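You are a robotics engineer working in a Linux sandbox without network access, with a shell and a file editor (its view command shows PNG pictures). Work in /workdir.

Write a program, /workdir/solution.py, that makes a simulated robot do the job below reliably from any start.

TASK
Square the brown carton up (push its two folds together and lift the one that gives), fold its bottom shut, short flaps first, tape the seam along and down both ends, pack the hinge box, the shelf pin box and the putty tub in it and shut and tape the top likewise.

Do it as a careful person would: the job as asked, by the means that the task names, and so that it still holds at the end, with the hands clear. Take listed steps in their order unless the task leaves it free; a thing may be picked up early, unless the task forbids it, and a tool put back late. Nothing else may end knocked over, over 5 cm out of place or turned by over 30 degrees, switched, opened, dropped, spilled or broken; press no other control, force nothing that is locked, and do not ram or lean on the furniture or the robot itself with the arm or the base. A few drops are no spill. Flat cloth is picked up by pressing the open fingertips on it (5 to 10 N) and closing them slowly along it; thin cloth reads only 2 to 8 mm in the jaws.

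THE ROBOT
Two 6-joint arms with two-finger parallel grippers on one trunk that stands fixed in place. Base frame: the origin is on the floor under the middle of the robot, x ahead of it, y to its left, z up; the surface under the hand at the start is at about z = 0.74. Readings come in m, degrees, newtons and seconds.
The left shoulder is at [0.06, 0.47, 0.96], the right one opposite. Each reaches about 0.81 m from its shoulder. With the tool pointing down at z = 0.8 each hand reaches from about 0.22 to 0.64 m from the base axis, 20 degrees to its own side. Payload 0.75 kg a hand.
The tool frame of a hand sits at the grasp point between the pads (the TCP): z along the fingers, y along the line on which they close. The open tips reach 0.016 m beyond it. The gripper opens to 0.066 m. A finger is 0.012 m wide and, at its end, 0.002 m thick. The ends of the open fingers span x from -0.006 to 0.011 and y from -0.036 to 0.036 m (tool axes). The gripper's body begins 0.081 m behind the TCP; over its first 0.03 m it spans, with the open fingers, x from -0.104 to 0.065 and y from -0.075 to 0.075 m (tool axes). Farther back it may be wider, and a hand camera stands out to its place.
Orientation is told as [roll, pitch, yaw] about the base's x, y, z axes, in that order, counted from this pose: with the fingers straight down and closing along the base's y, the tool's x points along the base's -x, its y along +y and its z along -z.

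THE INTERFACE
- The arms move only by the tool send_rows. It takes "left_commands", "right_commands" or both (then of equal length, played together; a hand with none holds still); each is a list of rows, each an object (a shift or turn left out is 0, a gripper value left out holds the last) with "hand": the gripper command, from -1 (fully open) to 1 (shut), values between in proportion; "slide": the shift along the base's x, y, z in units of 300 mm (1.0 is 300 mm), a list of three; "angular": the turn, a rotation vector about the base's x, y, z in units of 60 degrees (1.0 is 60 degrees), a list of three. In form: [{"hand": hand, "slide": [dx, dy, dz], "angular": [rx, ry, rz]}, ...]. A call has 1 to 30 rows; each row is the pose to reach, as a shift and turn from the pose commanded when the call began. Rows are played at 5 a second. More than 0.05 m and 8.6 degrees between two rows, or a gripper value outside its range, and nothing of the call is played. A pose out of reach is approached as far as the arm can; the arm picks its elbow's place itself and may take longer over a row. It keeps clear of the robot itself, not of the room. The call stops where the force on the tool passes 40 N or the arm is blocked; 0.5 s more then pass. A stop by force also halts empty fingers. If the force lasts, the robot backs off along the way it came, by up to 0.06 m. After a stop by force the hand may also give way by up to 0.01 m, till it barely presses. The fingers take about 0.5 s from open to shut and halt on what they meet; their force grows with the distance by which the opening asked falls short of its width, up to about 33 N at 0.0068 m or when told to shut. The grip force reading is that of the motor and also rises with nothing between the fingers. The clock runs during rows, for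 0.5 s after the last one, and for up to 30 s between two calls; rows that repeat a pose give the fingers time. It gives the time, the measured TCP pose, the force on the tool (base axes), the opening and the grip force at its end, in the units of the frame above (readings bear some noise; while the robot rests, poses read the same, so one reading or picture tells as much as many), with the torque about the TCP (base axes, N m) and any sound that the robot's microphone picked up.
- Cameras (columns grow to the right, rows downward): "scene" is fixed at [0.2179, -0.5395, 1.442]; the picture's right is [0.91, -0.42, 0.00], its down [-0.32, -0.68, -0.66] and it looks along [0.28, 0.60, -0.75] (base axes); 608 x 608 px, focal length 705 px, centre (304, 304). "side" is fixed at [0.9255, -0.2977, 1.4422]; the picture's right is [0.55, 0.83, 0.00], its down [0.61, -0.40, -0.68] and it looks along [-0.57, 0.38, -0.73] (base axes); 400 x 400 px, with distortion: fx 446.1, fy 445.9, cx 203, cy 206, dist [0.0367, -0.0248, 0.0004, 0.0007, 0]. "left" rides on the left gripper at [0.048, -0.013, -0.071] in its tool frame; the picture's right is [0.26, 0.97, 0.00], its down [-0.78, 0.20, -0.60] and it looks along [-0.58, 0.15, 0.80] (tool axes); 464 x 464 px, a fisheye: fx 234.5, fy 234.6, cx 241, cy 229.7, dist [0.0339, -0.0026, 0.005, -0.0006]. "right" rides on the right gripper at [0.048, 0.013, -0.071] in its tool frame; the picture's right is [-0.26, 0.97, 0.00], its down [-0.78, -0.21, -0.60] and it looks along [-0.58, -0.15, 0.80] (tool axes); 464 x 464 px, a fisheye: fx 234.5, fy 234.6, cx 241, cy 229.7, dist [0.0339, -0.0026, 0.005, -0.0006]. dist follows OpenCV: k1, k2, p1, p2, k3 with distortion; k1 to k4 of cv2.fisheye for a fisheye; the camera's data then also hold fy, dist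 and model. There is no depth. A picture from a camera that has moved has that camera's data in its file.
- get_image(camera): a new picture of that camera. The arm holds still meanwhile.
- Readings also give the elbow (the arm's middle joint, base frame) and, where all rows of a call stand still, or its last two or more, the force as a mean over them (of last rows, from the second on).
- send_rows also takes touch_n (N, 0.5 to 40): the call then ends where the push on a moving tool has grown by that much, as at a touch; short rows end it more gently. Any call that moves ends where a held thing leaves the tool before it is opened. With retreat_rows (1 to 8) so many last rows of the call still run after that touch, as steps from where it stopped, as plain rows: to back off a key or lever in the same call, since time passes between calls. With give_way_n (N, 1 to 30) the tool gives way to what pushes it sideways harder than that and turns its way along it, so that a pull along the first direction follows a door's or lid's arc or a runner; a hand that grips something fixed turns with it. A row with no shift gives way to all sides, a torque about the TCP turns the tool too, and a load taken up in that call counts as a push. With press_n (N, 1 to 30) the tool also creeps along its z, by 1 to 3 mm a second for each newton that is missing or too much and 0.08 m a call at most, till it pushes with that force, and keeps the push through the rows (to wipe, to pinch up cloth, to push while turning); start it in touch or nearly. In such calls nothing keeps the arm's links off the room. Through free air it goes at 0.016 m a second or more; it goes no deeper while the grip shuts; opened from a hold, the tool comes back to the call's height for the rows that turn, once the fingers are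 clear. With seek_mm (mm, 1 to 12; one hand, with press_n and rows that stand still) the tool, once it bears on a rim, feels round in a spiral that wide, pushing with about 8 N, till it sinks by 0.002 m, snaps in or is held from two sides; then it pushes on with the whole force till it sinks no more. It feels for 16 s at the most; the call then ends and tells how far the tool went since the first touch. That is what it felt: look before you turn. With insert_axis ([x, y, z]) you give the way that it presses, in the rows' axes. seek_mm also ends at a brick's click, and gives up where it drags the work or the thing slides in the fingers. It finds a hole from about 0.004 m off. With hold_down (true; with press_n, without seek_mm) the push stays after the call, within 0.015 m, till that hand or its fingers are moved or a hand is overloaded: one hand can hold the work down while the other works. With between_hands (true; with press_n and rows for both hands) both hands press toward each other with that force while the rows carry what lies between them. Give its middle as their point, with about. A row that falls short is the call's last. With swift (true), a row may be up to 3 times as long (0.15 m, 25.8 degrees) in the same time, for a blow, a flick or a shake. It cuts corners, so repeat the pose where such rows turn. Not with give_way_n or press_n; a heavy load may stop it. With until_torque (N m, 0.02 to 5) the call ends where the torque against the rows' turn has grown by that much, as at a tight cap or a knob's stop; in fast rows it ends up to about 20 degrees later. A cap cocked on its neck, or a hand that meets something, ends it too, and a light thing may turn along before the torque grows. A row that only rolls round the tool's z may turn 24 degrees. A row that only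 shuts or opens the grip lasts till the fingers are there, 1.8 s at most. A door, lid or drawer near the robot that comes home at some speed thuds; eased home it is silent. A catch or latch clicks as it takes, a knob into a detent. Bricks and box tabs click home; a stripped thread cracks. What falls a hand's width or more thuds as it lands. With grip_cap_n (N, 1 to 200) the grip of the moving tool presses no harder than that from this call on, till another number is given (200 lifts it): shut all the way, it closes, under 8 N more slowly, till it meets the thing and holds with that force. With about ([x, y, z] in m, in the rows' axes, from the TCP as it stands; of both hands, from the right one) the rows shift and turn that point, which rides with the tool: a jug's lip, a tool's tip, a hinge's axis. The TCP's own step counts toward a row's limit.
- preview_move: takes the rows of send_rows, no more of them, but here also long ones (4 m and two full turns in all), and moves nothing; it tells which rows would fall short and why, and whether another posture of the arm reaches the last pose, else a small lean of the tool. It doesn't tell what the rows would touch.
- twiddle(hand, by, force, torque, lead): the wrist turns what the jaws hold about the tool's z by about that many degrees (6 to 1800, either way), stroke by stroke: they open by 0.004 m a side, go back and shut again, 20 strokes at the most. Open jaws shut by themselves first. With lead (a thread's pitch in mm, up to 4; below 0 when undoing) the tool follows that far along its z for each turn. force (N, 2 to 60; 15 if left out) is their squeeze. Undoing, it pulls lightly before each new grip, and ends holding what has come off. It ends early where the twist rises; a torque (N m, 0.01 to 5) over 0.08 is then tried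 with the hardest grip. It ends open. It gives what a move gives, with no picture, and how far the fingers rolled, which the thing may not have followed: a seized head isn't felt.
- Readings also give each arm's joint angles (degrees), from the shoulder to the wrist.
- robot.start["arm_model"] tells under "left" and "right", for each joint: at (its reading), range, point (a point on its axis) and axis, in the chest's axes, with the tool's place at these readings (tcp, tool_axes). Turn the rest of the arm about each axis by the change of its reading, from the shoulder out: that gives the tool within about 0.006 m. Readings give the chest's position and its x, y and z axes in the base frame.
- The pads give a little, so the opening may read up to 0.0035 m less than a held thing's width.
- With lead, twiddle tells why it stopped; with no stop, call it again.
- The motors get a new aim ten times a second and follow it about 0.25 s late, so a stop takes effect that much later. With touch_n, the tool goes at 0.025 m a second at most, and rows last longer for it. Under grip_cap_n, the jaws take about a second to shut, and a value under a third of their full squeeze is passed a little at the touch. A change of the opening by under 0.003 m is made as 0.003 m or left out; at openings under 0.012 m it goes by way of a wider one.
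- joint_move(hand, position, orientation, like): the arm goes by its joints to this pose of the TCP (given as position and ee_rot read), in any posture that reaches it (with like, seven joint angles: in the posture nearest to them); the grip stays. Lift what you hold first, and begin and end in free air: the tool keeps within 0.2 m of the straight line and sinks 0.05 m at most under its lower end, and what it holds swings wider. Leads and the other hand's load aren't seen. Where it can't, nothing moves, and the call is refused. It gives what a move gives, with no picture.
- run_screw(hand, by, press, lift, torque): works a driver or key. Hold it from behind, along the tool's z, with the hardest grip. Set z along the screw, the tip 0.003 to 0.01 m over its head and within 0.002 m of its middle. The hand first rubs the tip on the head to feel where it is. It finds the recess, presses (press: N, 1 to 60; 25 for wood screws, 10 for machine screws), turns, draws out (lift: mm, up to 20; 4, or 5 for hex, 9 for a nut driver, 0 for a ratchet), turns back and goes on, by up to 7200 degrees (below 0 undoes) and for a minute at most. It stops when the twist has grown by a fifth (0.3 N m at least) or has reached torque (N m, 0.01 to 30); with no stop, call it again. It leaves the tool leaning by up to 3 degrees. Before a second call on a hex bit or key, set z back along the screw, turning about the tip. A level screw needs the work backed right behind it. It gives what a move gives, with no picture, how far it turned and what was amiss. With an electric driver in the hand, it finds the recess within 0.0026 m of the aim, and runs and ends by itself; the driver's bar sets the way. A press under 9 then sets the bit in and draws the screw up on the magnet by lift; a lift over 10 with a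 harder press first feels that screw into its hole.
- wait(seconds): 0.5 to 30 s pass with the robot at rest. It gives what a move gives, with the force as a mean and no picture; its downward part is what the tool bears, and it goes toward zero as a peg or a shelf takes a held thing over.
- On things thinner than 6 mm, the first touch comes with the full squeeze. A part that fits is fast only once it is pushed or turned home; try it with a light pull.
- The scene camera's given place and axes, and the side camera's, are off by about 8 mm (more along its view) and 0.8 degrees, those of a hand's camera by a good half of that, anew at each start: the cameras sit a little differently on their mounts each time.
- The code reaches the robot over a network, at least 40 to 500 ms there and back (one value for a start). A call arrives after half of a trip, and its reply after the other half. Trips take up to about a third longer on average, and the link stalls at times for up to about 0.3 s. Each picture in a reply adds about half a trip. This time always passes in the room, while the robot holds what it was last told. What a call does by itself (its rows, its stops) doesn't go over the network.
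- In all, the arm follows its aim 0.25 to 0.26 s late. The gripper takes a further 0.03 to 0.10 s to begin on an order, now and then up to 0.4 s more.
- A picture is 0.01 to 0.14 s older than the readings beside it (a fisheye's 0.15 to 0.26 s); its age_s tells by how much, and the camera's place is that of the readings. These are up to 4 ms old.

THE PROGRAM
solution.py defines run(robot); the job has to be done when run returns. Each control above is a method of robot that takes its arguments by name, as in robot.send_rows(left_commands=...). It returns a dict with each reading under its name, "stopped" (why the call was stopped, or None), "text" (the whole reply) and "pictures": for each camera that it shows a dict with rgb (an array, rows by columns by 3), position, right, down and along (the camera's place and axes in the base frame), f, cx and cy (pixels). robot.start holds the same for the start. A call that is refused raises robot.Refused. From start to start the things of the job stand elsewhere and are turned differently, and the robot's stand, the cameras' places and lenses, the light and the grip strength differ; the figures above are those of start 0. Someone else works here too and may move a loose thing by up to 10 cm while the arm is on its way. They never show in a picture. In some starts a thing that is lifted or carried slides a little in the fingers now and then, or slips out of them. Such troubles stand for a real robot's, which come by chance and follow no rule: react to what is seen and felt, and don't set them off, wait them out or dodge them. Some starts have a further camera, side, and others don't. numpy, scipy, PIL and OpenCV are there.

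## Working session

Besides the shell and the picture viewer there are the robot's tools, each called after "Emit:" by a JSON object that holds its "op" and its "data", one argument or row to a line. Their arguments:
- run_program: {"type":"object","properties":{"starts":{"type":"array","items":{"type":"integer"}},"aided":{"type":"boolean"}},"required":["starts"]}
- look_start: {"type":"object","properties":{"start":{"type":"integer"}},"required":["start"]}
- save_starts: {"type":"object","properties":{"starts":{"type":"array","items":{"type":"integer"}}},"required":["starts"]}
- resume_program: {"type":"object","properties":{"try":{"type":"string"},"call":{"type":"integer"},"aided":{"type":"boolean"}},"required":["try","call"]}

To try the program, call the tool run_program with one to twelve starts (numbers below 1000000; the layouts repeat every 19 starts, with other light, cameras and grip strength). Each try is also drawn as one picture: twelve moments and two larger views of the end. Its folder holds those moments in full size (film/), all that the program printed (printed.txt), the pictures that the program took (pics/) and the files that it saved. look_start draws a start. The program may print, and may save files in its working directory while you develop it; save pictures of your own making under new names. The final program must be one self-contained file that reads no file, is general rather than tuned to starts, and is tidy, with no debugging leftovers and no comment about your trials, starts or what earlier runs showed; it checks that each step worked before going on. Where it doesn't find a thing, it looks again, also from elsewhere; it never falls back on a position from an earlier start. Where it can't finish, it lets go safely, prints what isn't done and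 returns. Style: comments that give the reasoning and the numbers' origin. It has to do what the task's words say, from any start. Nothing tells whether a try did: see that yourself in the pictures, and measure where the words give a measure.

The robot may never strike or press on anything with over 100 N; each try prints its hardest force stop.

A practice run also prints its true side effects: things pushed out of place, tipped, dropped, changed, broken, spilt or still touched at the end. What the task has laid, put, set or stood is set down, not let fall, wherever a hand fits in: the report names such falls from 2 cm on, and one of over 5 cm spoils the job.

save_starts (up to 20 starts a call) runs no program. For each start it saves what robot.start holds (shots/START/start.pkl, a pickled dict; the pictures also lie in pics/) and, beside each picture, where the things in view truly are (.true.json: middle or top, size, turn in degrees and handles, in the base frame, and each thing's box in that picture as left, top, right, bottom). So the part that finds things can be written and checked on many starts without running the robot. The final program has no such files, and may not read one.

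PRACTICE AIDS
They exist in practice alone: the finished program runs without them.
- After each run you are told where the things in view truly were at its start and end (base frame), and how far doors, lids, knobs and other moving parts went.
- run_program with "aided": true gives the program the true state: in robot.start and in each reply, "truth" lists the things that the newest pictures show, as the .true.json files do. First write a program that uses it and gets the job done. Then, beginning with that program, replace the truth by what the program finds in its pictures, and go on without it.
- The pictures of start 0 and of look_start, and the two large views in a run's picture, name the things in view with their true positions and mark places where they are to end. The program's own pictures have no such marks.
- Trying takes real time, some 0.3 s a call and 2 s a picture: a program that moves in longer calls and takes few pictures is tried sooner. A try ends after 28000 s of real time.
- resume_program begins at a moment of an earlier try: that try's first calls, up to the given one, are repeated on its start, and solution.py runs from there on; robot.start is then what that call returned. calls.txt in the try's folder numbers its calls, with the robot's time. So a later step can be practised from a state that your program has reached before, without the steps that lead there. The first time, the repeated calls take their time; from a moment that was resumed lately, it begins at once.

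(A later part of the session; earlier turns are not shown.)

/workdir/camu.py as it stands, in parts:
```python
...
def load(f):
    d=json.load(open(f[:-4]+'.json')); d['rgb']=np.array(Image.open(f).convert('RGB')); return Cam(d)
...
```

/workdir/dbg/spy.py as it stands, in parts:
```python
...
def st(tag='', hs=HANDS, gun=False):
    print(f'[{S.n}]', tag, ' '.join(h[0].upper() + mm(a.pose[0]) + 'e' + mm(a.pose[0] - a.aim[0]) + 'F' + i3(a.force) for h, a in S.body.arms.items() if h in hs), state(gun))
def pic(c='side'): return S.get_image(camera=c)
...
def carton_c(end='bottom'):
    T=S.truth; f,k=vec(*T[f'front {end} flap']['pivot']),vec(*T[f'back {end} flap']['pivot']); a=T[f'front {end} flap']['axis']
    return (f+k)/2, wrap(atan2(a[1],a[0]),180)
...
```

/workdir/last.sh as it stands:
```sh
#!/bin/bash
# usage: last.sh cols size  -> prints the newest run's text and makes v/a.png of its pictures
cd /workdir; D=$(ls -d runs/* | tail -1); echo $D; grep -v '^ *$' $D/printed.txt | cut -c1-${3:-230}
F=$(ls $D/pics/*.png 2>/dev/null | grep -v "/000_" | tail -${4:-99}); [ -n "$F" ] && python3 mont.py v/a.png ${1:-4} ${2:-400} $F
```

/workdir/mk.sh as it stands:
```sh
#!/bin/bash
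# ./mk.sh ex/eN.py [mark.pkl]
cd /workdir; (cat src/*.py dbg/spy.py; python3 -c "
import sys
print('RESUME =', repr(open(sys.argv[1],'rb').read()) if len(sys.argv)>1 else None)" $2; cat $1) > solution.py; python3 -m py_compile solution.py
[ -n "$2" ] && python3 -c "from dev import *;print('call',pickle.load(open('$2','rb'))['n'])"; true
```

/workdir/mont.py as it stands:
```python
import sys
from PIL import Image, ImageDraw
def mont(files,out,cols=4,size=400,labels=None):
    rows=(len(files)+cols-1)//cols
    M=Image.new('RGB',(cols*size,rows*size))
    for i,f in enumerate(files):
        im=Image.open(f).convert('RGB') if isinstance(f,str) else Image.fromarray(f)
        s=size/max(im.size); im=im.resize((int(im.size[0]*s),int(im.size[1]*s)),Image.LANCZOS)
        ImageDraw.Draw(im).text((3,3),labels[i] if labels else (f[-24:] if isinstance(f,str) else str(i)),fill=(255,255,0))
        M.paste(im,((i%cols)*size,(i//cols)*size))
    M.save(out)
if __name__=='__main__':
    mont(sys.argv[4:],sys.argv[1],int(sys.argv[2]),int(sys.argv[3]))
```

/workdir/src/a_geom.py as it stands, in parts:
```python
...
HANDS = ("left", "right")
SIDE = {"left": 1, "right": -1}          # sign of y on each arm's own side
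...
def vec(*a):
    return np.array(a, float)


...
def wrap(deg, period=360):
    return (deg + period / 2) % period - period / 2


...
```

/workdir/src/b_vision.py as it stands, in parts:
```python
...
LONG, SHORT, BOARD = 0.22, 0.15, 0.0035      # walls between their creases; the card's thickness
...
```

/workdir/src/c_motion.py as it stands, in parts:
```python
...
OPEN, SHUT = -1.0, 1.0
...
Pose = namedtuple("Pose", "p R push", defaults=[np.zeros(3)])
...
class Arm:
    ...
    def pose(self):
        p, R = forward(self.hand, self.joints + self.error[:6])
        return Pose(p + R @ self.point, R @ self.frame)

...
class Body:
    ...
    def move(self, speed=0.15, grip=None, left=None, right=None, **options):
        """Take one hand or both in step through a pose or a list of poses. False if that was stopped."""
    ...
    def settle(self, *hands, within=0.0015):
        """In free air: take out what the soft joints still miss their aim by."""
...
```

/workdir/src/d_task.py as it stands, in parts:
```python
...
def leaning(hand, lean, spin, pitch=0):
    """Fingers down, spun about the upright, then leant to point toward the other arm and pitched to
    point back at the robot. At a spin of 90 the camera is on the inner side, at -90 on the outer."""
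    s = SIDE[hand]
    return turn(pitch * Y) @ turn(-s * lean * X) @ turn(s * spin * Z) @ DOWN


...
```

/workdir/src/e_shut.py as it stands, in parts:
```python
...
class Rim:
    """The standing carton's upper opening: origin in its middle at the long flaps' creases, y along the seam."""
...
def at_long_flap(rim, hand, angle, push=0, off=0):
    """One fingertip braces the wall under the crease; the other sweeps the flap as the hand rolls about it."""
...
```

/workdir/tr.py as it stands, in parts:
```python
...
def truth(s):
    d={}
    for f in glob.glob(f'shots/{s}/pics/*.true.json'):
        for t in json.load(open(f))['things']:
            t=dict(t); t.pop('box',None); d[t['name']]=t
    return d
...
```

Emit:
{"op": "resume_program", "data": {
  "try": "038_start0",
  "call": 179,
  "aided": true
}}

```text
start 0: the program ran to its end; ended at 581 s after 15 calls; force stops 0; side effects: carton tape gun is still touched; picture: runs/039_start0/film.png
truly, at the start (base frame, m): brown carton middle [0.38, -0.095, 0.742], turned 90.0 degrees; hinge box middle [0.45, 0.378, 0.77], turned -94.0 degrees; brown carton inside top [0.425, -0.095, 0.818], turned 90.0 degrees; shelf pin box middle [0.36, 0.38, 0.767], turned -86.0 degrees; putty tub middle [0.275, 0.381, 0.772], turned -91.0 degrees; brown carton front top flap middle [0.291, -0.095, 0.742], turned to 0.0 degrees (shut 90.0, open 0.0); brown carton back top flap middle [0.291, 0.055, 0.751], turned to 0.0 degrees (shut 90.0, open 0.0); brown carton left top flap middle [0.295, -0.13, 0.748], turned to 0.0 degrees (shut 90.0, open 0.0); brown carton back wall middle [0.38, 0.055, 0.751], turned to 178.0 degrees (shut 90.0, open 0.0); brown carton left wall middle [0.38, -0.13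, 0.748], turned to 2.0 degrees (shut 90.0, open 0.0); returns board middle [0.365, 0.379, 0.746], turned -91.0 degrees; brown carton right top flap middle [0.295, 0.09, 0.744], turned to -0.0 degrees (shut 90.0, open 0.0); brown carton left bottom flap middle [0.465, -0.13, 0.748], turned to 0.0 degrees (shut 90.0, open 0.0); brown carton front bottom flap middle [0.469, -0.095, 0.742], turned to 0.0 degrees (shut 90.0, open 0.0); brown carton back bottom flap middle [0.469, 0.055, 0.751], turned to 0.0 degrees (shut 90.0, open 0.0); red tape gun middle [0.384, -0.331, 0.769], turned 11.0 degrees
truly, at the end (base frame, m): brown carton middle [0.421, 0.03, 0.866], turned 134.0 degrees; hinge box middle [0.45, 0.378, 0.77], turned -94.0 degrees; brown carton inside top [0.366, -0.023, 0.911], turned 134.0 degrees; shelf pin box middle [0.36, 0.38, 0.767], turned -86.0 degrees; putty tub middle [0.275, 0.381, 0.772], turned -91.0 degrees; red tape gun middle [0.483, -0.182, 1.113], turned 179.0 degrees; brown carton right wall middle [0.287, 0.059, 0.866], turned to 88.4 degrees (shut 90.0, open 0.0); brown carton right bottom flap middle [0.313, 0.031, 0.909], turned to 95.6 degrees (shut 90.0, open 0.0); brown carton right top flap middle [0.287, 0.059, 0.782], turned to -0.0 degrees (shut 90.0, open 0.0); brown carton front bottom flap middle [0.394, 0.004, 0.917], turned to 90.5 degrees (shut 90.0, open 0.0); brown carton back bottom flap middle [0.335, -0.047, 0.917], turned to 90.5 degrees (shut 90.0, open 0.0); brown carton back wall middle [0.308, -0.073, 0.866], turned to 91.6 degrees (shut 90.0, open 0.0); brown carton left bottom flap middle [0.417, -0.074, 0.909], turned to 96.2 degrees (shut 90.0, open 0.0); brown carton front top flap middle [0.421,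 0.03, 0.778], turned to 1.3 degrees (shut 90.0, open 0.0); returns board middle [0.365, 0.379, 0.746], turned -91.0 degrees; brown carton left wall middle [0.442, -0.102, 0.866], turned to 88.4 degrees (shut 90.0, open 0.0)
truly, parts that move: brown carton front top flap turns from 90 (shut) to 0 (open) degrees: 0 at the start, -0.4 to 1.3 on the way, 1.3 at the end; brown carton back top flap turns from 90 (shut) to 0 (open) degrees: 0 at the start, -0.6 to 2.9 on the way, -0.6 at the end; brown carton left top flap turns from 90 (shut) to 0 (open) degrees: 0 at the start, 0 to 0 on the way, -0 at the end; brown carton back wall turns from 90 (shut) to 0 (open) degrees: 178 at the start, 91.6 to 178 on the way, 91.6 at the end; brown carton left wall turns from 90 (shut) to 0 (open) degrees: 2 at the start, 2 to 88.4 on the way, 88.4 at the end; brown carton right top flap turns from 90 (shut) to 0 (open) degrees: -0 at the start, -0 to -0 on the way, -0 at the end; brown carton left bottom flap turns from 90 (shut) to 0 (open) degrees: 0 at the start, 0 to 96.5 on the way, 96.2 at the end; brown carton front bottom flap turns from 90 (shut) to 0 (open) degrees: 0 at the start, 0 to 90.6 on the way, 90.5 at the end
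```

```bash
cd /workdir; ./last.sh 2 464 230 2
```

```text
runs/039_start0
[180] 55 (-13 127 -75) lean 48 slip (-16 15 -13) F (-3 13 -7) [0.64, 0.57, 0.02] [-1.7  0.9  1.1  0.6 -0.5  3. ] []
[181] 48 (-11 130 -72) lean 41 slip (-15 18 -12) F (-3 14 -7) [0.58, 0.38, 0.05] [-1.6  1.5  0.2  0.6 -0.5  1.8] ['snap']
[182] off (-19 157 -56) lean 42 slip (-16 16 -12) F (-1 -8 -2) [0.34, 0.0, -0.1] [ 0.4  0.2 -0.1  0.3 -0.2  0.9] []
[183] -0.035 (-17 155 -58) lean 42 slip (-14 16 -12) F (-1 -0 -8) [0.36, -0.02, -0.13] [ 0.3  0.9 -0.2  0.6 -0.   0.7] []
[184] -0.03 (-17 155 -57) lean 42 slip (-14 16 -12) F (-0 1 -7) [0.35, -0.02, -0.1] [ 0.3  1.4 -0.3  0.6  0.   0.7] []
[185] -0.02 (-18 152 -47) lean 43 slip (-15 14 -11) F (-1 2 -8) [0.31, 0.04, -0.07] [ 0.3  1.4 -0.1  0.5 -0.1  0.9] []
[186] -0.01 (-16 155 -38) lean 43 slip (-14 15 -12) F (-0 3 -8) [0.36, -0.05, -0.1] [ 0.3  1.5 -0.2  0.3  0.1  1.1] []
[187] 0 (-17 155 -27) lean 43 slip (-15 15 -12) F (-1 3 -8) [0.3, -0.03, -0.12] [0.2 1.3 0.  0.1 0.1 1.3] []
[188] 0.01 (-16 153 -17) lean 43 slip (-15 14 -11) F (0 3 -9) [0.34, -0.01, -0.09] [0.2 1.4 0.  0.  0.  1.3] []
[189] 0.02 (-15 155 -8) lean 43 slip (-14 15 -11) F (-1 3 -8) [0.35, -0.05, -0.11] [ 0.2  1.5 -0.1  0.2  0.   1.3] []
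[190] 0.04 (-17 154 15) lean 43 slip (-16 15 -11) F (0 3 -9) [0.35, -0.04, -0.13] [0.2 1.1 0.  0.5 0.3 0.8] []
[191] 0.06 (-18 155 32) lean 42 slip (-16 16 -12) F (-1 3 -9) [0.34, 0.02, -0.14] [0.2 0.9 0.6 0.2 0.1 1.3] []
[192] back (-9 -139 56) lean -4 slip (-5 10 2) F (6 6 -5) [0.22, -0.12, -0.07] [ 0.   0.   0.7  1.   0.3 -0.2] []
```

View /workdir/v/a.png

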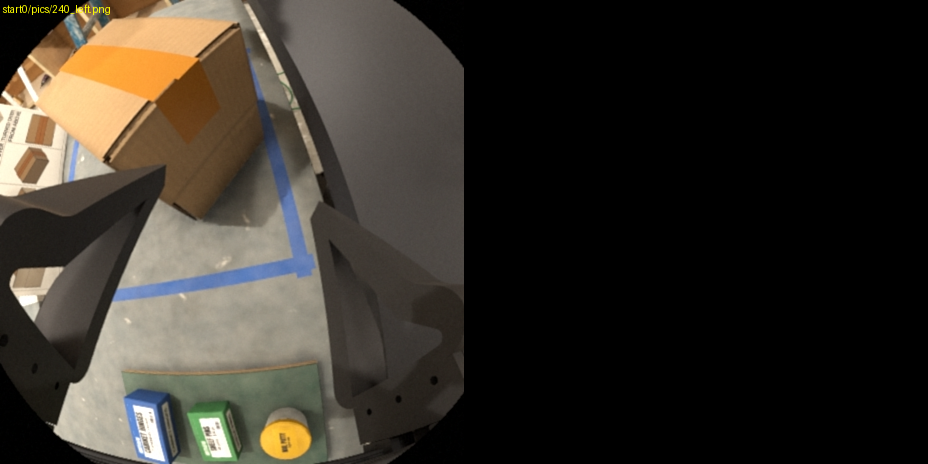

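```bash
cd /workdir
for r in 025 026 027; do grep -v '^ *$' runs/${r}_start0/printed.txt | cut -c1-170; done
```

```text
[92] (30, 0) L(394 118 952)e(9 10 1)F(-6 8 2) R(398 -94 951)e(12 -12 -0)F(-4 -8 1) LB=17 RB=18 W=89 carton(462 11 866) y90.0 t90
[94] rest  LB=5 RB=6 W=89 carton(462 11 866) y90.0 t90
[95] (60, 0) L(396 99 939)e(10 9 2)F(-4 8 2) R(395 -72 939)e(10 -8 2)F(-4 -8 2) LB=50 RB=47 W=89 carton(462 11 866) y90.0 t90
[97] rest  LB=23 RB=22 BT=2 W=88 carton(453 10 866) y91.0 t90
[98] (90, 0) L(391 86 923)e(5 3 4)F(-5 6 5) R(393 -61 924)e(7 -4 5)F(-4 -6 5) LB=79 RB=80 FT=4 W=88 carton(459 10 866) y91.0 t90
[100] rest  LB=39 RB=40 BT=2 W=88 carton(454 10 866) y91.0 t90
[101] (90, 5) L(389 86 923)e(4 3 4)F(-5 6 5) R(390 -58 925)e(4 -1 5)F(-3 -4 5) LB=79 RB=80 FT=4 W=87 carton(458 10 866) y91.0 t90
[104] rest  LB=46 RB=46 BT=2 FT=2 W=87 carton(455 9 866) y91.0 t90
[105] (110, 5) L(390 85 911)e(4 2 5)F(-4 6 5) R(390 -58 911)e(5 -1 5)F(-5 -5 4) LB=99 RB=99 FT=4 W=88 carton(459 9 866) y91.0 t90
[109] rest  LB=58 RB=58 BT=2 W=88 carton(456 9 866) y91.0 t90
[110] (130, 5) L(394 88 906)e(9 0 13)F(-6 8 11) R(393 -59 906)e(8 3 13)F(-2 -2 9) LB=106 RB=108 FT=5 W=87 carton(463 8 866) y90.0 t90
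[114] rest  LB=63 RB=64 BT=2 W=87 carton(457 7 866) y90.0 t90
[115] MARK short
[123] pinch R(302 8 922)e(-1 -2 -8)F(3 5 0) LB=63 RB=64 W=87 carton(460 7 867) y90.0 t90
[124] lift R(303 10 944)e(-0 0 -1)F(-2 -4 -4) BB=-2 LB=63 RB=64 W=87 carton(459 9 881) y90.0 t87
[126] down R(381 -67 928)e(1 -1 -2)F(0 -1 2) LB=63 RB=64 W=87 carton(385 83 868) y-180.0 t88
[128] free  LB=63 RB=64 W=87 carton(384 80 866) y-180.0 t90
[0.381 0.003 0.917]
[128] MARK yawed
[133] 10 L(385 81 969)e(4 5 -3)F(-5 12 1) R(384 -75 975)e(3 -4 2)F(-4 -12 2) BB=6 FB=6 LB=63 RB=64 W=90 carton(384 78 866) y180.0 t90
[134] 20 L(395 82 964)e(15 16 -7)F(-4 16 2) R(397 -76 970)e(16 -16 -1)F(-4 -16 0) BB=6 FB=6 LB=63 RB=64 W=90 carton(384 79 866) y180.0 t90
[136] 35 L(410 84 956)e(30 33 -9)F(-6 27 1) R(411 -77 958)e(31 -32 -7)F(-5 -26 2) BB=6 FB=6 LB=63 RB=64 W=90 carton(384 79 866) y180.0 t90
[137] 50 L(424 86 942)e(44 48 -13)F(-4 29 2) R(425 -79 945)e(44 -46 -10)F(-5 -30 2) BB=6 FB=6 LB=63 RB=64 FT=2 W=90 carton(384 79 866) y180.0 t90
[139] 65 L(430 90 931)e(50 60 -13)F(-4 6 -1) R(431 -82 934)e(51 -58 -10)F(-4 -7 1) BB=3 FB=3 LB=63 RB=64 FT=2 W=90 carton(384 79 866) y180.0 t90
[140] 80 L(435 91 916)e(54 66 -15)F(-5 9 -1) R(436 -83 918)e(55 -64 -13)F(-5 -8 -1) BB=3 FB=2 LB=63 RB=64 W=90 carton(384 80 866) y180.0 t90
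[141] 90 L(437 90 913)e(56 67 -10)F(-8 12 6) R(439 -83 914)e(59 -66 -9)F(-6 -11 5) BB=2 LB=63 RB=64 W=90 carton(383 78 866) y-179.0 t90
[142] MARK long
[92] 90 L(413 106 913)e(-3 -5 -0)F(1 -2 5) R(412 -81 914)e(-3 4 1)F(1 3 5) LB=94 RB=94 W=89 carton(460 12 866) y90.0 t90
[93] 130 L(416 113 878)e(1 2 -0)F(1 -2 6) R(416 -87 878)e(0 -2 -1)F(0 1 6) LB=134 RB=131 W=89 carton(462 12 866) y90.0 t90
[96] (0.031, 5, 0.034) L(413 110 875)e(-3 -1 -4)F(-2 -0 2) R(412 -84 875)e(-4 1 -4)F(-0 2 4) LB=145 RB=144 W=89 carton(459 11 866) y90.0 t90
[98] rest  LB=86 RB=86 W=89 carton(458 11 866) y90.0 t90
[99] rest  LB=86 RB=86 W=89 carton(458 11 866) y90.0 t90
[102] (0.024, 5, 0.0285) L(413 111 876)e(-3 -3 -3)F(5 -8 -0) R(413 -88 872)e(-3 1 -6)F(5 8 -1) LB=151 RB=148 W=88 carton(456 10 867) y90.0 t90
[104] rest  LB=91 RB=90 W=88 carton(456 9 866) y90.0 t90
[105] rest  LB=91 RB=90 W=88 carton(456 9 866) y90.0 t90
[109] (0.016, 5, 0.0218) L(412 116 872)e(-4 -3 -7)F(6 -9 -1) R(413 -90 871)e(-3 2 -8)F(4 7 -1) LB=159 RB=159 W=88 carton(452 10 868) y90.0 t91
[111] rest  LB=96 RB=96 W=88 carton(452 11 866) y90.0 t90
[112] rest  LB=96 RB=96 W=88 carton(452 11 866) y90.0 t90
[115] (0.016, 20, 0.0216) L(413 116 872)e(-2 -3 -7)F(6 -8 -3) R(412 -90 872)e(-3 2 -7)F(6 10 -1) LB=158 RB=158 W=88 carton(448 10 870) y90.0 t91
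[117] rest  LB=96 RB=96 W=88 carton(448 9 866) y90.0 t90
[118] rest  LB=96 RB=96 W=88 carton(448 9 866) y90.0 t90
[119] MARK short
```

```bash
cd /workdir; cat > ex/f12.py <<'E'
def at_short(rim,hand,lean,off=0,z=-.01,push=0):
    s=SIDE[hand]; R=leaning(hand,lean,0,-15)
    return rim.pose(vec(.03,s*(LONG/2+BOARD+off),z)-s*.034*R[:,1],R,push*R[:,2])
def main(b):
    c,yaw=carton_c(); rim=Rim(c,wrap(yaw-90,180)); print(c,rim.yaw)
    def go(As,**o): return b.move(**{h:[at_short(rim,h,*a) for a in As] for h in HANDS},**o)
    b.move(**{h:Pose(c+vec(0,SIDE[h]*.17,.04),leaning(h,60,-45)) for h in HANDS},grip=OPEN)
    go([(60,.05)]); b.settle(*HANDS)
    go([(60,.03),(60,0,-.01,4)],speed=.04); st('60')
    go([(l,0,-.01,4) for l in (45,30,15,0)],speed=.04); st('0')
    for i,(off,z) in enumerate(((.018,-.030),(.02,-.038),(.025,-.042),(.03,-.046))):
        if i:
            c,yaw=carton_c(); rim=Rim(c,wrap(yaw-90,180))
            go([(20,.04,.06),(0,.018,.03)])
        go([(0,off,z,4)],speed=.04); S.wait(seconds=5); st('deep',())
        go([(0,.018,.03),(30,.05,.07)]); st('rest',())
        c,yaw=carton_c(); rim=Rim(c,wrap(yaw-90,180))
        ready={h:at_long_flap(rim,h,0,off=.02) for h in HANDS}
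        b.move(**{h:[p._replace(p=p.p+.12*Z),p] for h,p in ready.items()}); b.settle(*HANDS)
        b.move(.04,**{h:[at_long_flap(rim,h,a,min(a,5)) for a in range(0,31,5)] for h in HANDS}); st('long30')
        b.move(.04,**{h:[at_long_flap(rim,h,a,8) for a in (40,50)] for h in HANDS}); st('long50')
        if S.truth['front bottom flap']['now']>36: pic(); break
        b.move(.06,**{h:[at_long_flap(rim,h,20),p,p._replace(p=p.p+.12*Z)] for h,p in ready.items()})
E
./mk.sh ex/f12.py runs/024_start0/mark_up.pkl
```

```text
call 87
```

Emit:
{"op": "resume_program", "data": {
  "try": "024_start0",
  "call": 87,
  "aided": true
}}

```text
start 0: the program ran to its end; ended at 421 s after 52 calls; force stops 0; side effects: none; picture: runs/040_start0/film.png
truly, at the start (base frame, m): brown carton middle [0.38, -0.095, 0.742], turned 90.0 degrees; hinge box middle [0.45, 0.378, 0.77], turned -94.0 degrees; brown carton inside top [0.425, -0.095, 0.818], turned 90.0 degrees; shelf pin box middle [0.36, 0.38, 0.767], turned -86.0 degrees; putty tub middle [0.275, 0.381, 0.772], turned -91.0 degrees; brown carton front top flap middle [0.291, -0.095, 0.742], turned to 0.0 degrees (shut 90.0, open 0.0); brown carton back top flap middle [0.291, 0.055, 0.751], turned to 0.0 degrees (shut 90.0, open 0.0); brown carton left top flap middle [0.295, -0.13, 0.748], turned to 0.0 degrees (shut 90.0, open 0.0); brown carton back wall middle [0.38, 0.055, 0.751], turned to 178.0 degrees (shut 90.0, open 0.0); brown carton left wall middle [0.38, -0.13, 0.748], turned to 2.0 degrees (shut 90.0, open 0.0); returns board middle [0.365, 0.379, 0.746], turned -91.0 degrees; brown carton right top flap middle [0.295, 0.09, 0.744], turned to -0.0 degrees (shut 90.0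, open 0.0); brown carton left bottom flap middle [0.465, -0.13, 0.748], turned to 0.0 degrees (shut 90.0, open 0.0); brown carton front bottom flap middle [0.469, -0.095, 0.742], turned to 0.0 degrees (shut 90.0, open 0.0); brown carton back bottom flap middle [0.469, 0.055, 0.751], turned to 0.0 degrees (shut 90.0, open 0.0); red tape gun middle [0.384, -0.331, 0.769], turned 11.0 degrees
truly, at the end (base frame, m): brown carton middle [0.46, 0.007, 0.866], turned 89.0 degrees; hinge box middle [0.45, 0.378, 0.77], turned -94.0 degrees; brown carton inside top [0.383, 0.009, 0.911], turned 89.0 degrees; shelf pin box middle [0.36, 0.38, 0.767], turned -86.0 degrees; putty tub middle [0.275, 0.381, 0.772], turned -91.0 degrees
truly, parts that move: brown carton front top flap turns from 90 (shut) to 0 (open) degrees: 0 at the start, 0 to 5.8 on the way, 1.3 at the end; brown carton back top flap turns from 90 (shut) to 0 (open) degrees: 0 at the start, -1.2 to 2.1 on the way, 1.6 at the end; brown carton left top flap turns from 90 (shut) to 0 (open) degrees: 0 at the start, 0 to 0 on the way, -0 at the end; brown carton back wall turns from 90 (shut) to 0 (open) degrees: 178 at the start, 90.9 to 178 on the way, 91.7 at the end; brown carton left wall turns from 90 (shut) to 0 (open) degrees: 2 at the start, 2 to 89.1 on the way, 88.3 at the end; brown carton right top flap turns from 90 (shut) to 0 (open) degrees: -0 at the start, -0 to -0 on the way, 0 at the end; brown carton left bottom flap turns from 90 (shut) to 0 (open) degrees: 0 at the start, 0 to 127.9 on the way, 75.4 at the end; brown carton front bottom flap turns from 90 (shut) to 0 (open) degrees: 0 at the start, 0 to 0.1 on the way, 0.1 at the end
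```

```bash
cd /workdir; ./last.sh 2 464 200 2
```

```text
runs/040_start0
[0.386 0.013 0.917] 0.572938697683469
[91] 60 L(410 116 935)e(3 7 -1)F(-4 8 1) R(414 -90 932)e(6 -6 -4)F(-4 -8 2) LB=33 RB=30 W=89 carton(461 10 866) y90.0 t90
[92] 0 L(415 95 904)e(0 2 -3)F(-5 7 2) R(419 -69 905)e(2 -2 -2)F(-4 -6 2) LB=101 RB=102 FT=6 W=88 carton(469 10 866) y90.0 t90
[94] deep  LB=128 RB=126 BT=2 W=88 carton(463 10 866) y90.0 t90
[95] rest  LB=75 RB=74 BT=2 W=88 carton(463 10 866) y90.0 t90
[96] LIMIT left (26 58 27 79 95 6) (26 67 11 84 98 13) (481 29 1055)
[96] KEY right hand out of reach, approached as far as the arm can : row 9 (row 9: the arm can't take that pose from this posture; short by 0.007 m and 2.0 degrees)
[97] LIMIT left (27 80 11 90 101 -0) (27 80 11 90 101 -0) (492 12 942)
[98] LIMIT left (27 80 11 90 101 -0) (27 80 11 90 101 -0) (492 12 942)
[99] LIMIT left (27 80 11 90 101 -0) (27 80 11 90 101 -0) (492 12 942)
[100] LIMIT left (27 80 11 90 101 -0) (27 80 11 90 101 -0) (492 12 942)
[101] LIMIT left (27 80 11 90 101 -0) (27 80 11 90 101 -0) (485 12 942)
[101] long30 L(442 42 1028)e(-11 30 87)F(8 -4 0) R(386 -61 1043)e(68 -73 102)F(-4 -3 -1) LB=75 RB=74 BT=2 W=88 carton(460 7 866) y89.0 t90
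[102] long50 L(429 42 1019)e(-14 30 84)F(6 -4 -0) R(399 -63 1036)e(69 -75 101)F(-4 -2 -0) LB=75 RB=74 BT=2 W=88 carton(460 7 866) y89.0 t90
[103] LIMIT left (30 65 27 69 95 -28) (30 68 24 72 96 -24) (455 12 941)
[104] LIMIT left (27 70 11 93 101 11) (27 68 11 88 100 12) (487 19 1058)
[104] KEY right hand out of reach, approached as far as the arm can : row 18 (row 18: the arm is stretched; short by 0.014 m and 5.0 degrees)
[106] deep  LB=75 RB=74 W=88 carton(460 7 866) y89.0 t90
[107] KEY right hand out of reach, approached as far as the arm can : row 3 (row 3: the arm is stretched; short by 0.004 m and 0.0 degrees)
[107] rest  LB=75 RB=74 BT=2 W=88 carton(460 7 866) y89.0 t90
[108] LIMIT left (26 51 39 75 93 1) (26 61 21 80 97 9) (474 34 1051)
[108] KEY left hand out of reach, approached as far as the arm can : row 13 (row 13: the arm is stretched; short by 0.004 m and 2.0 degrees)
[109] LIMIT left (28 80 11 90 102 -0) (28 80 11 90 102 -0) (488 9 942)
[110] LIMIT left (28 80 11 90 102 -0) (28 80 11 90 102 -0) (488 9 942)
[111] LIMIT left (28 80 11 90 102 -0) (28 80 11 90 102 -0) (488 9 942)
[112] LIMIT left (28 80 11 90 102 -0) (28 80 11 90 102 -0) (488 9 942)
[113] LIMIT left (28 80 11 90 102 -0) (28 80 11 90 102 -0) (482 9 942)
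[113] long30 L(470 31 1114)e(19 21 173)F(8 -7 5) R(410 -76 1133)e(94 -88 192)F(-5 -4 -4) LB=75 RB=74 BT=2 W=88 carton(460 7 866) y89.0 t90
[114] long50 L(457 29 1109)e(17 19 173)F(6 -6 2) R(422 -77 1128)e(96 -89 193)F(-8 -5 -4) LB=75 RB=74 BT=2 W=88 carton(460 7 866) y89.0 t90
[115] LIMIT left (31 64 28 67 95 -30) (30 67 23 69 96 -26) (450 10 940)
[115] KEY left hand out of reach, approached as far as the arm can : row 13 (row 13: the arm is stretched; short by 0.022 m and 1.0 degrees)
[116] LIMIT left (28 70 11 93 102 11) (27 68 11 88 100 12) (484 16 1058)
[116] KEY left hand out of reach, approached as far as the arm can : row 1 (row 1: the arm is stretched; short by 0.008 m and 4.0 degrees)
[118] deep  LB=75 RB=74 BT=2 W=88 carton(460 7 866) y89.0 t90
[119] rest  LB=75 RB=74 W=88 carton(460 7 866) y89.0 t90
[120] LIMIT left (26 51 39 75 93 1) (26 61 21 80 97 9) (474 34 1051)
[120] KEY left hand out of reach, approached as far as the arm can : row 4 (row 4: the arm is stretched; short by 0.006 m and 2.0 degrees)
[121] LIMIT left (28 80 11 90 102 -0) (28 80 11 90 102 -0) (488 9 942)
[122] LIMIT left (28 80 11 90 102 -0) (28 80 11 90 102 -0) (488 9 942)
[123] LIMIT left (28 80 11 90 102 -0) (28 80 11 90 102 -0) (488 9 942)
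[124] LIMIT left (28 80 11 90 102 -0) (28 80 11 90 102 -0) (488 9 942)
[125] LIMIT left (28 80 11 90 102 -0) (28 80 11 90 102 -0) (482 9 942)
[125] long30 L(479 48 1190)e(29 39 249)F(13 -5 4) R(381 -97 1225)e(65 -109 284)F(-2 -2 -2) LB=75 RB=74 W=88 carton(460 7 866) y89.0 t90
[126] long50 L(467 50 1178)e(27 40 243)F(11 -6 5) R(396 -101 1219)e(70 -113 283)F(-4 -1 -3) LB=75 RB=74 BT=2 W=88 carton(460 7 866) y89.0 t90
[127] LIMIT left (31 64 28 67 95 -30) (30 67 23 69 96 -26) (450 10 940)
[127] KEY left hand out of reach, approached as far as the arm can : row 13 (row 13: the arm is stretched; short by 0.024 m and 1.0 degrees)
[128] LIMIT left (28 70 11 93 102 11) (27 68 11 88 100 12) (484 16 1058)
[128] KEY left hand out of reach, approached as far as the arm can : row 1 (row 1: the arm is stretched; short by 0.005 m and 2.0 degrees)
[130] deep  LB=75 RB=74 W=88 carton(460 7 866) y89.0 t90
[131] rest  LB=75 RB=74 W=88 carton(460 7 866) y89.0 t90
[132] LIMIT left (26 51 39 75 93 1) (26 61 21 80 97 9) (474 34 1051)
[132] KEY left hand out of reach, approached as far as the arm can : row 1 (row 1: the arm is stretched; short by 0.005 m and 1.0 degrees)
[133] LIMIT left (28 80 11 90 102 -0) (28 80 11 90 102 -0) (488 9 942)
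[134] LIMIT left (28 80 11 90 102 -0) (28 80 11 90 102 -0) (488 9 942)
[135] LIMIT left (28 80 11 90 102 -0) (28 80 11 90 102 -0) (488 9 942)
[136] LIMIT left (28 80 11 90 102 -0) (28 80 11 90 102 -0) (488 9 942)
[137] LIMIT left (28 80 11 90 102 -0) (28 80 11 90 102 -0) (482 9 942)
[137] KEY left hand out of reach, approached as far as the arm can : row 5 (row 5: the arm is stretched; short by 0.007 m and 3.0 degrees)
[137] long30 L(475 104 1260)e(25 95 320)F(-6 2 -2) R(354 -148 1305)e(39 -161 364)F(-3 -2 -2) LB=75 RB=74 W=88 carton(460 7 866) y89.0 t90
[138] KEY left hand out of reach, approached as far as the arm can : row 2 (row 2: the arm is stretched; short by 0.004 m and 5.0 degrees)
[138] long50 L(471 105 1260)e(31 95 325)F(1 1 1) R(366 -150 1301)e(40 -162 366)F(-2 -1 -2) LB=75 RB=74 W=88 carton(460 7 866) y89.0 t90
[139] LIMIT left (31 64 28 67 95 -30) (30 67 23 69 96 -26) (450 10 940)
```

```bash
cd /workdir
python3 - <<'E'
from dev import *
C=pickle.load(open('runs/040_start0/calls.pkl','rb'))
for c in C:
    if c['n'] in (96,104): print({k:v for k,v in c['rep'].items() if not k.startswith(('left_','right_','chest','truth'))})
E
sed -n '96,97p' runs/040_start0/calls.txt | cut -c1-400; cat tr.py; ls shots | head -30; python3 -c "
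import json;print([t for t in json.load(open('/workdir/shots/0/pics/000_scene.true.json')) if 'leaf' in t['name'] or 'gun' in t['name']])"
```

```text
{'stopped': None, 'time_s': 321.8, 'right hand out of reach, approached as far as the arm can': "row 9 (row 9: the arm can't take that pose from this posture; short by 0.007 m and 2.0 degrees)", "left joints allow a turn about the tool's z of": [170.0, -180.0], "right joints allow a turn about the tool's z of": [200.0, -160.0]}
{'stopped': None, 'time_s': 341.2, 'right hand out of reach, approached as far as the arm can': 'row 18 (row 18: the arm is stretched; short by 0.014 m and 5.0 degrees)', "left joints allow a turn about the tool's z of": [240.0, -110.0], "right joints allow a turn about the tool's z of": [150.0, -190.0]}
96 321.8 s send_rows
97 322.8 s send_rows
import json,glob,pickle
def truth(s):
    d={}
    for f in glob.glob(f'shots/{s}/pics/*.true.json'):
        for t in json.load(open(f))['things']:
            t=dict(t); t.pop('box',None); d[t['name']]=t
    return d
if __name__=='__main__':
    for k,v in sorted(truth(0).items()): print(v)
    for s in range(19):
        d=truth(s); st=pickle.load(open(f'shots/{s}/start.pkl','rb'))
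        print(s, list(st['pictures']), st['left_position'], st['right_position'], st['chest position'], st['pictures']['scene']['position'])
        for n in ['brown carton','brown carton inside','red tape gun','hinge box','shelf pin box','putty tub','returns board']:
            if n in d: print('   ',n,{k:v for k,v in d[n].items() if k not in('name','tilt')})
        print('    other', [n for n in d if not n.startswith('brown carton') and n not in ['red tape gun','hinge box','shelf pin box','putty tub','returns board']])
0
1
10
11
12
13
14
15
16
17
18
2
3
4
5
6
7
8
9Traceback (most recent call last):
  File "<string>", line 2, in <module>
    import json;print([t for t in json.load(open('/workdir/shots/0/pics/000_scene.true.json')) if 'leaf' in t['name'] or 'gun' in t['name']])
                                                                                                            ~^^^^^^^^
TypeError: string indices must be integers, not 'str'
```

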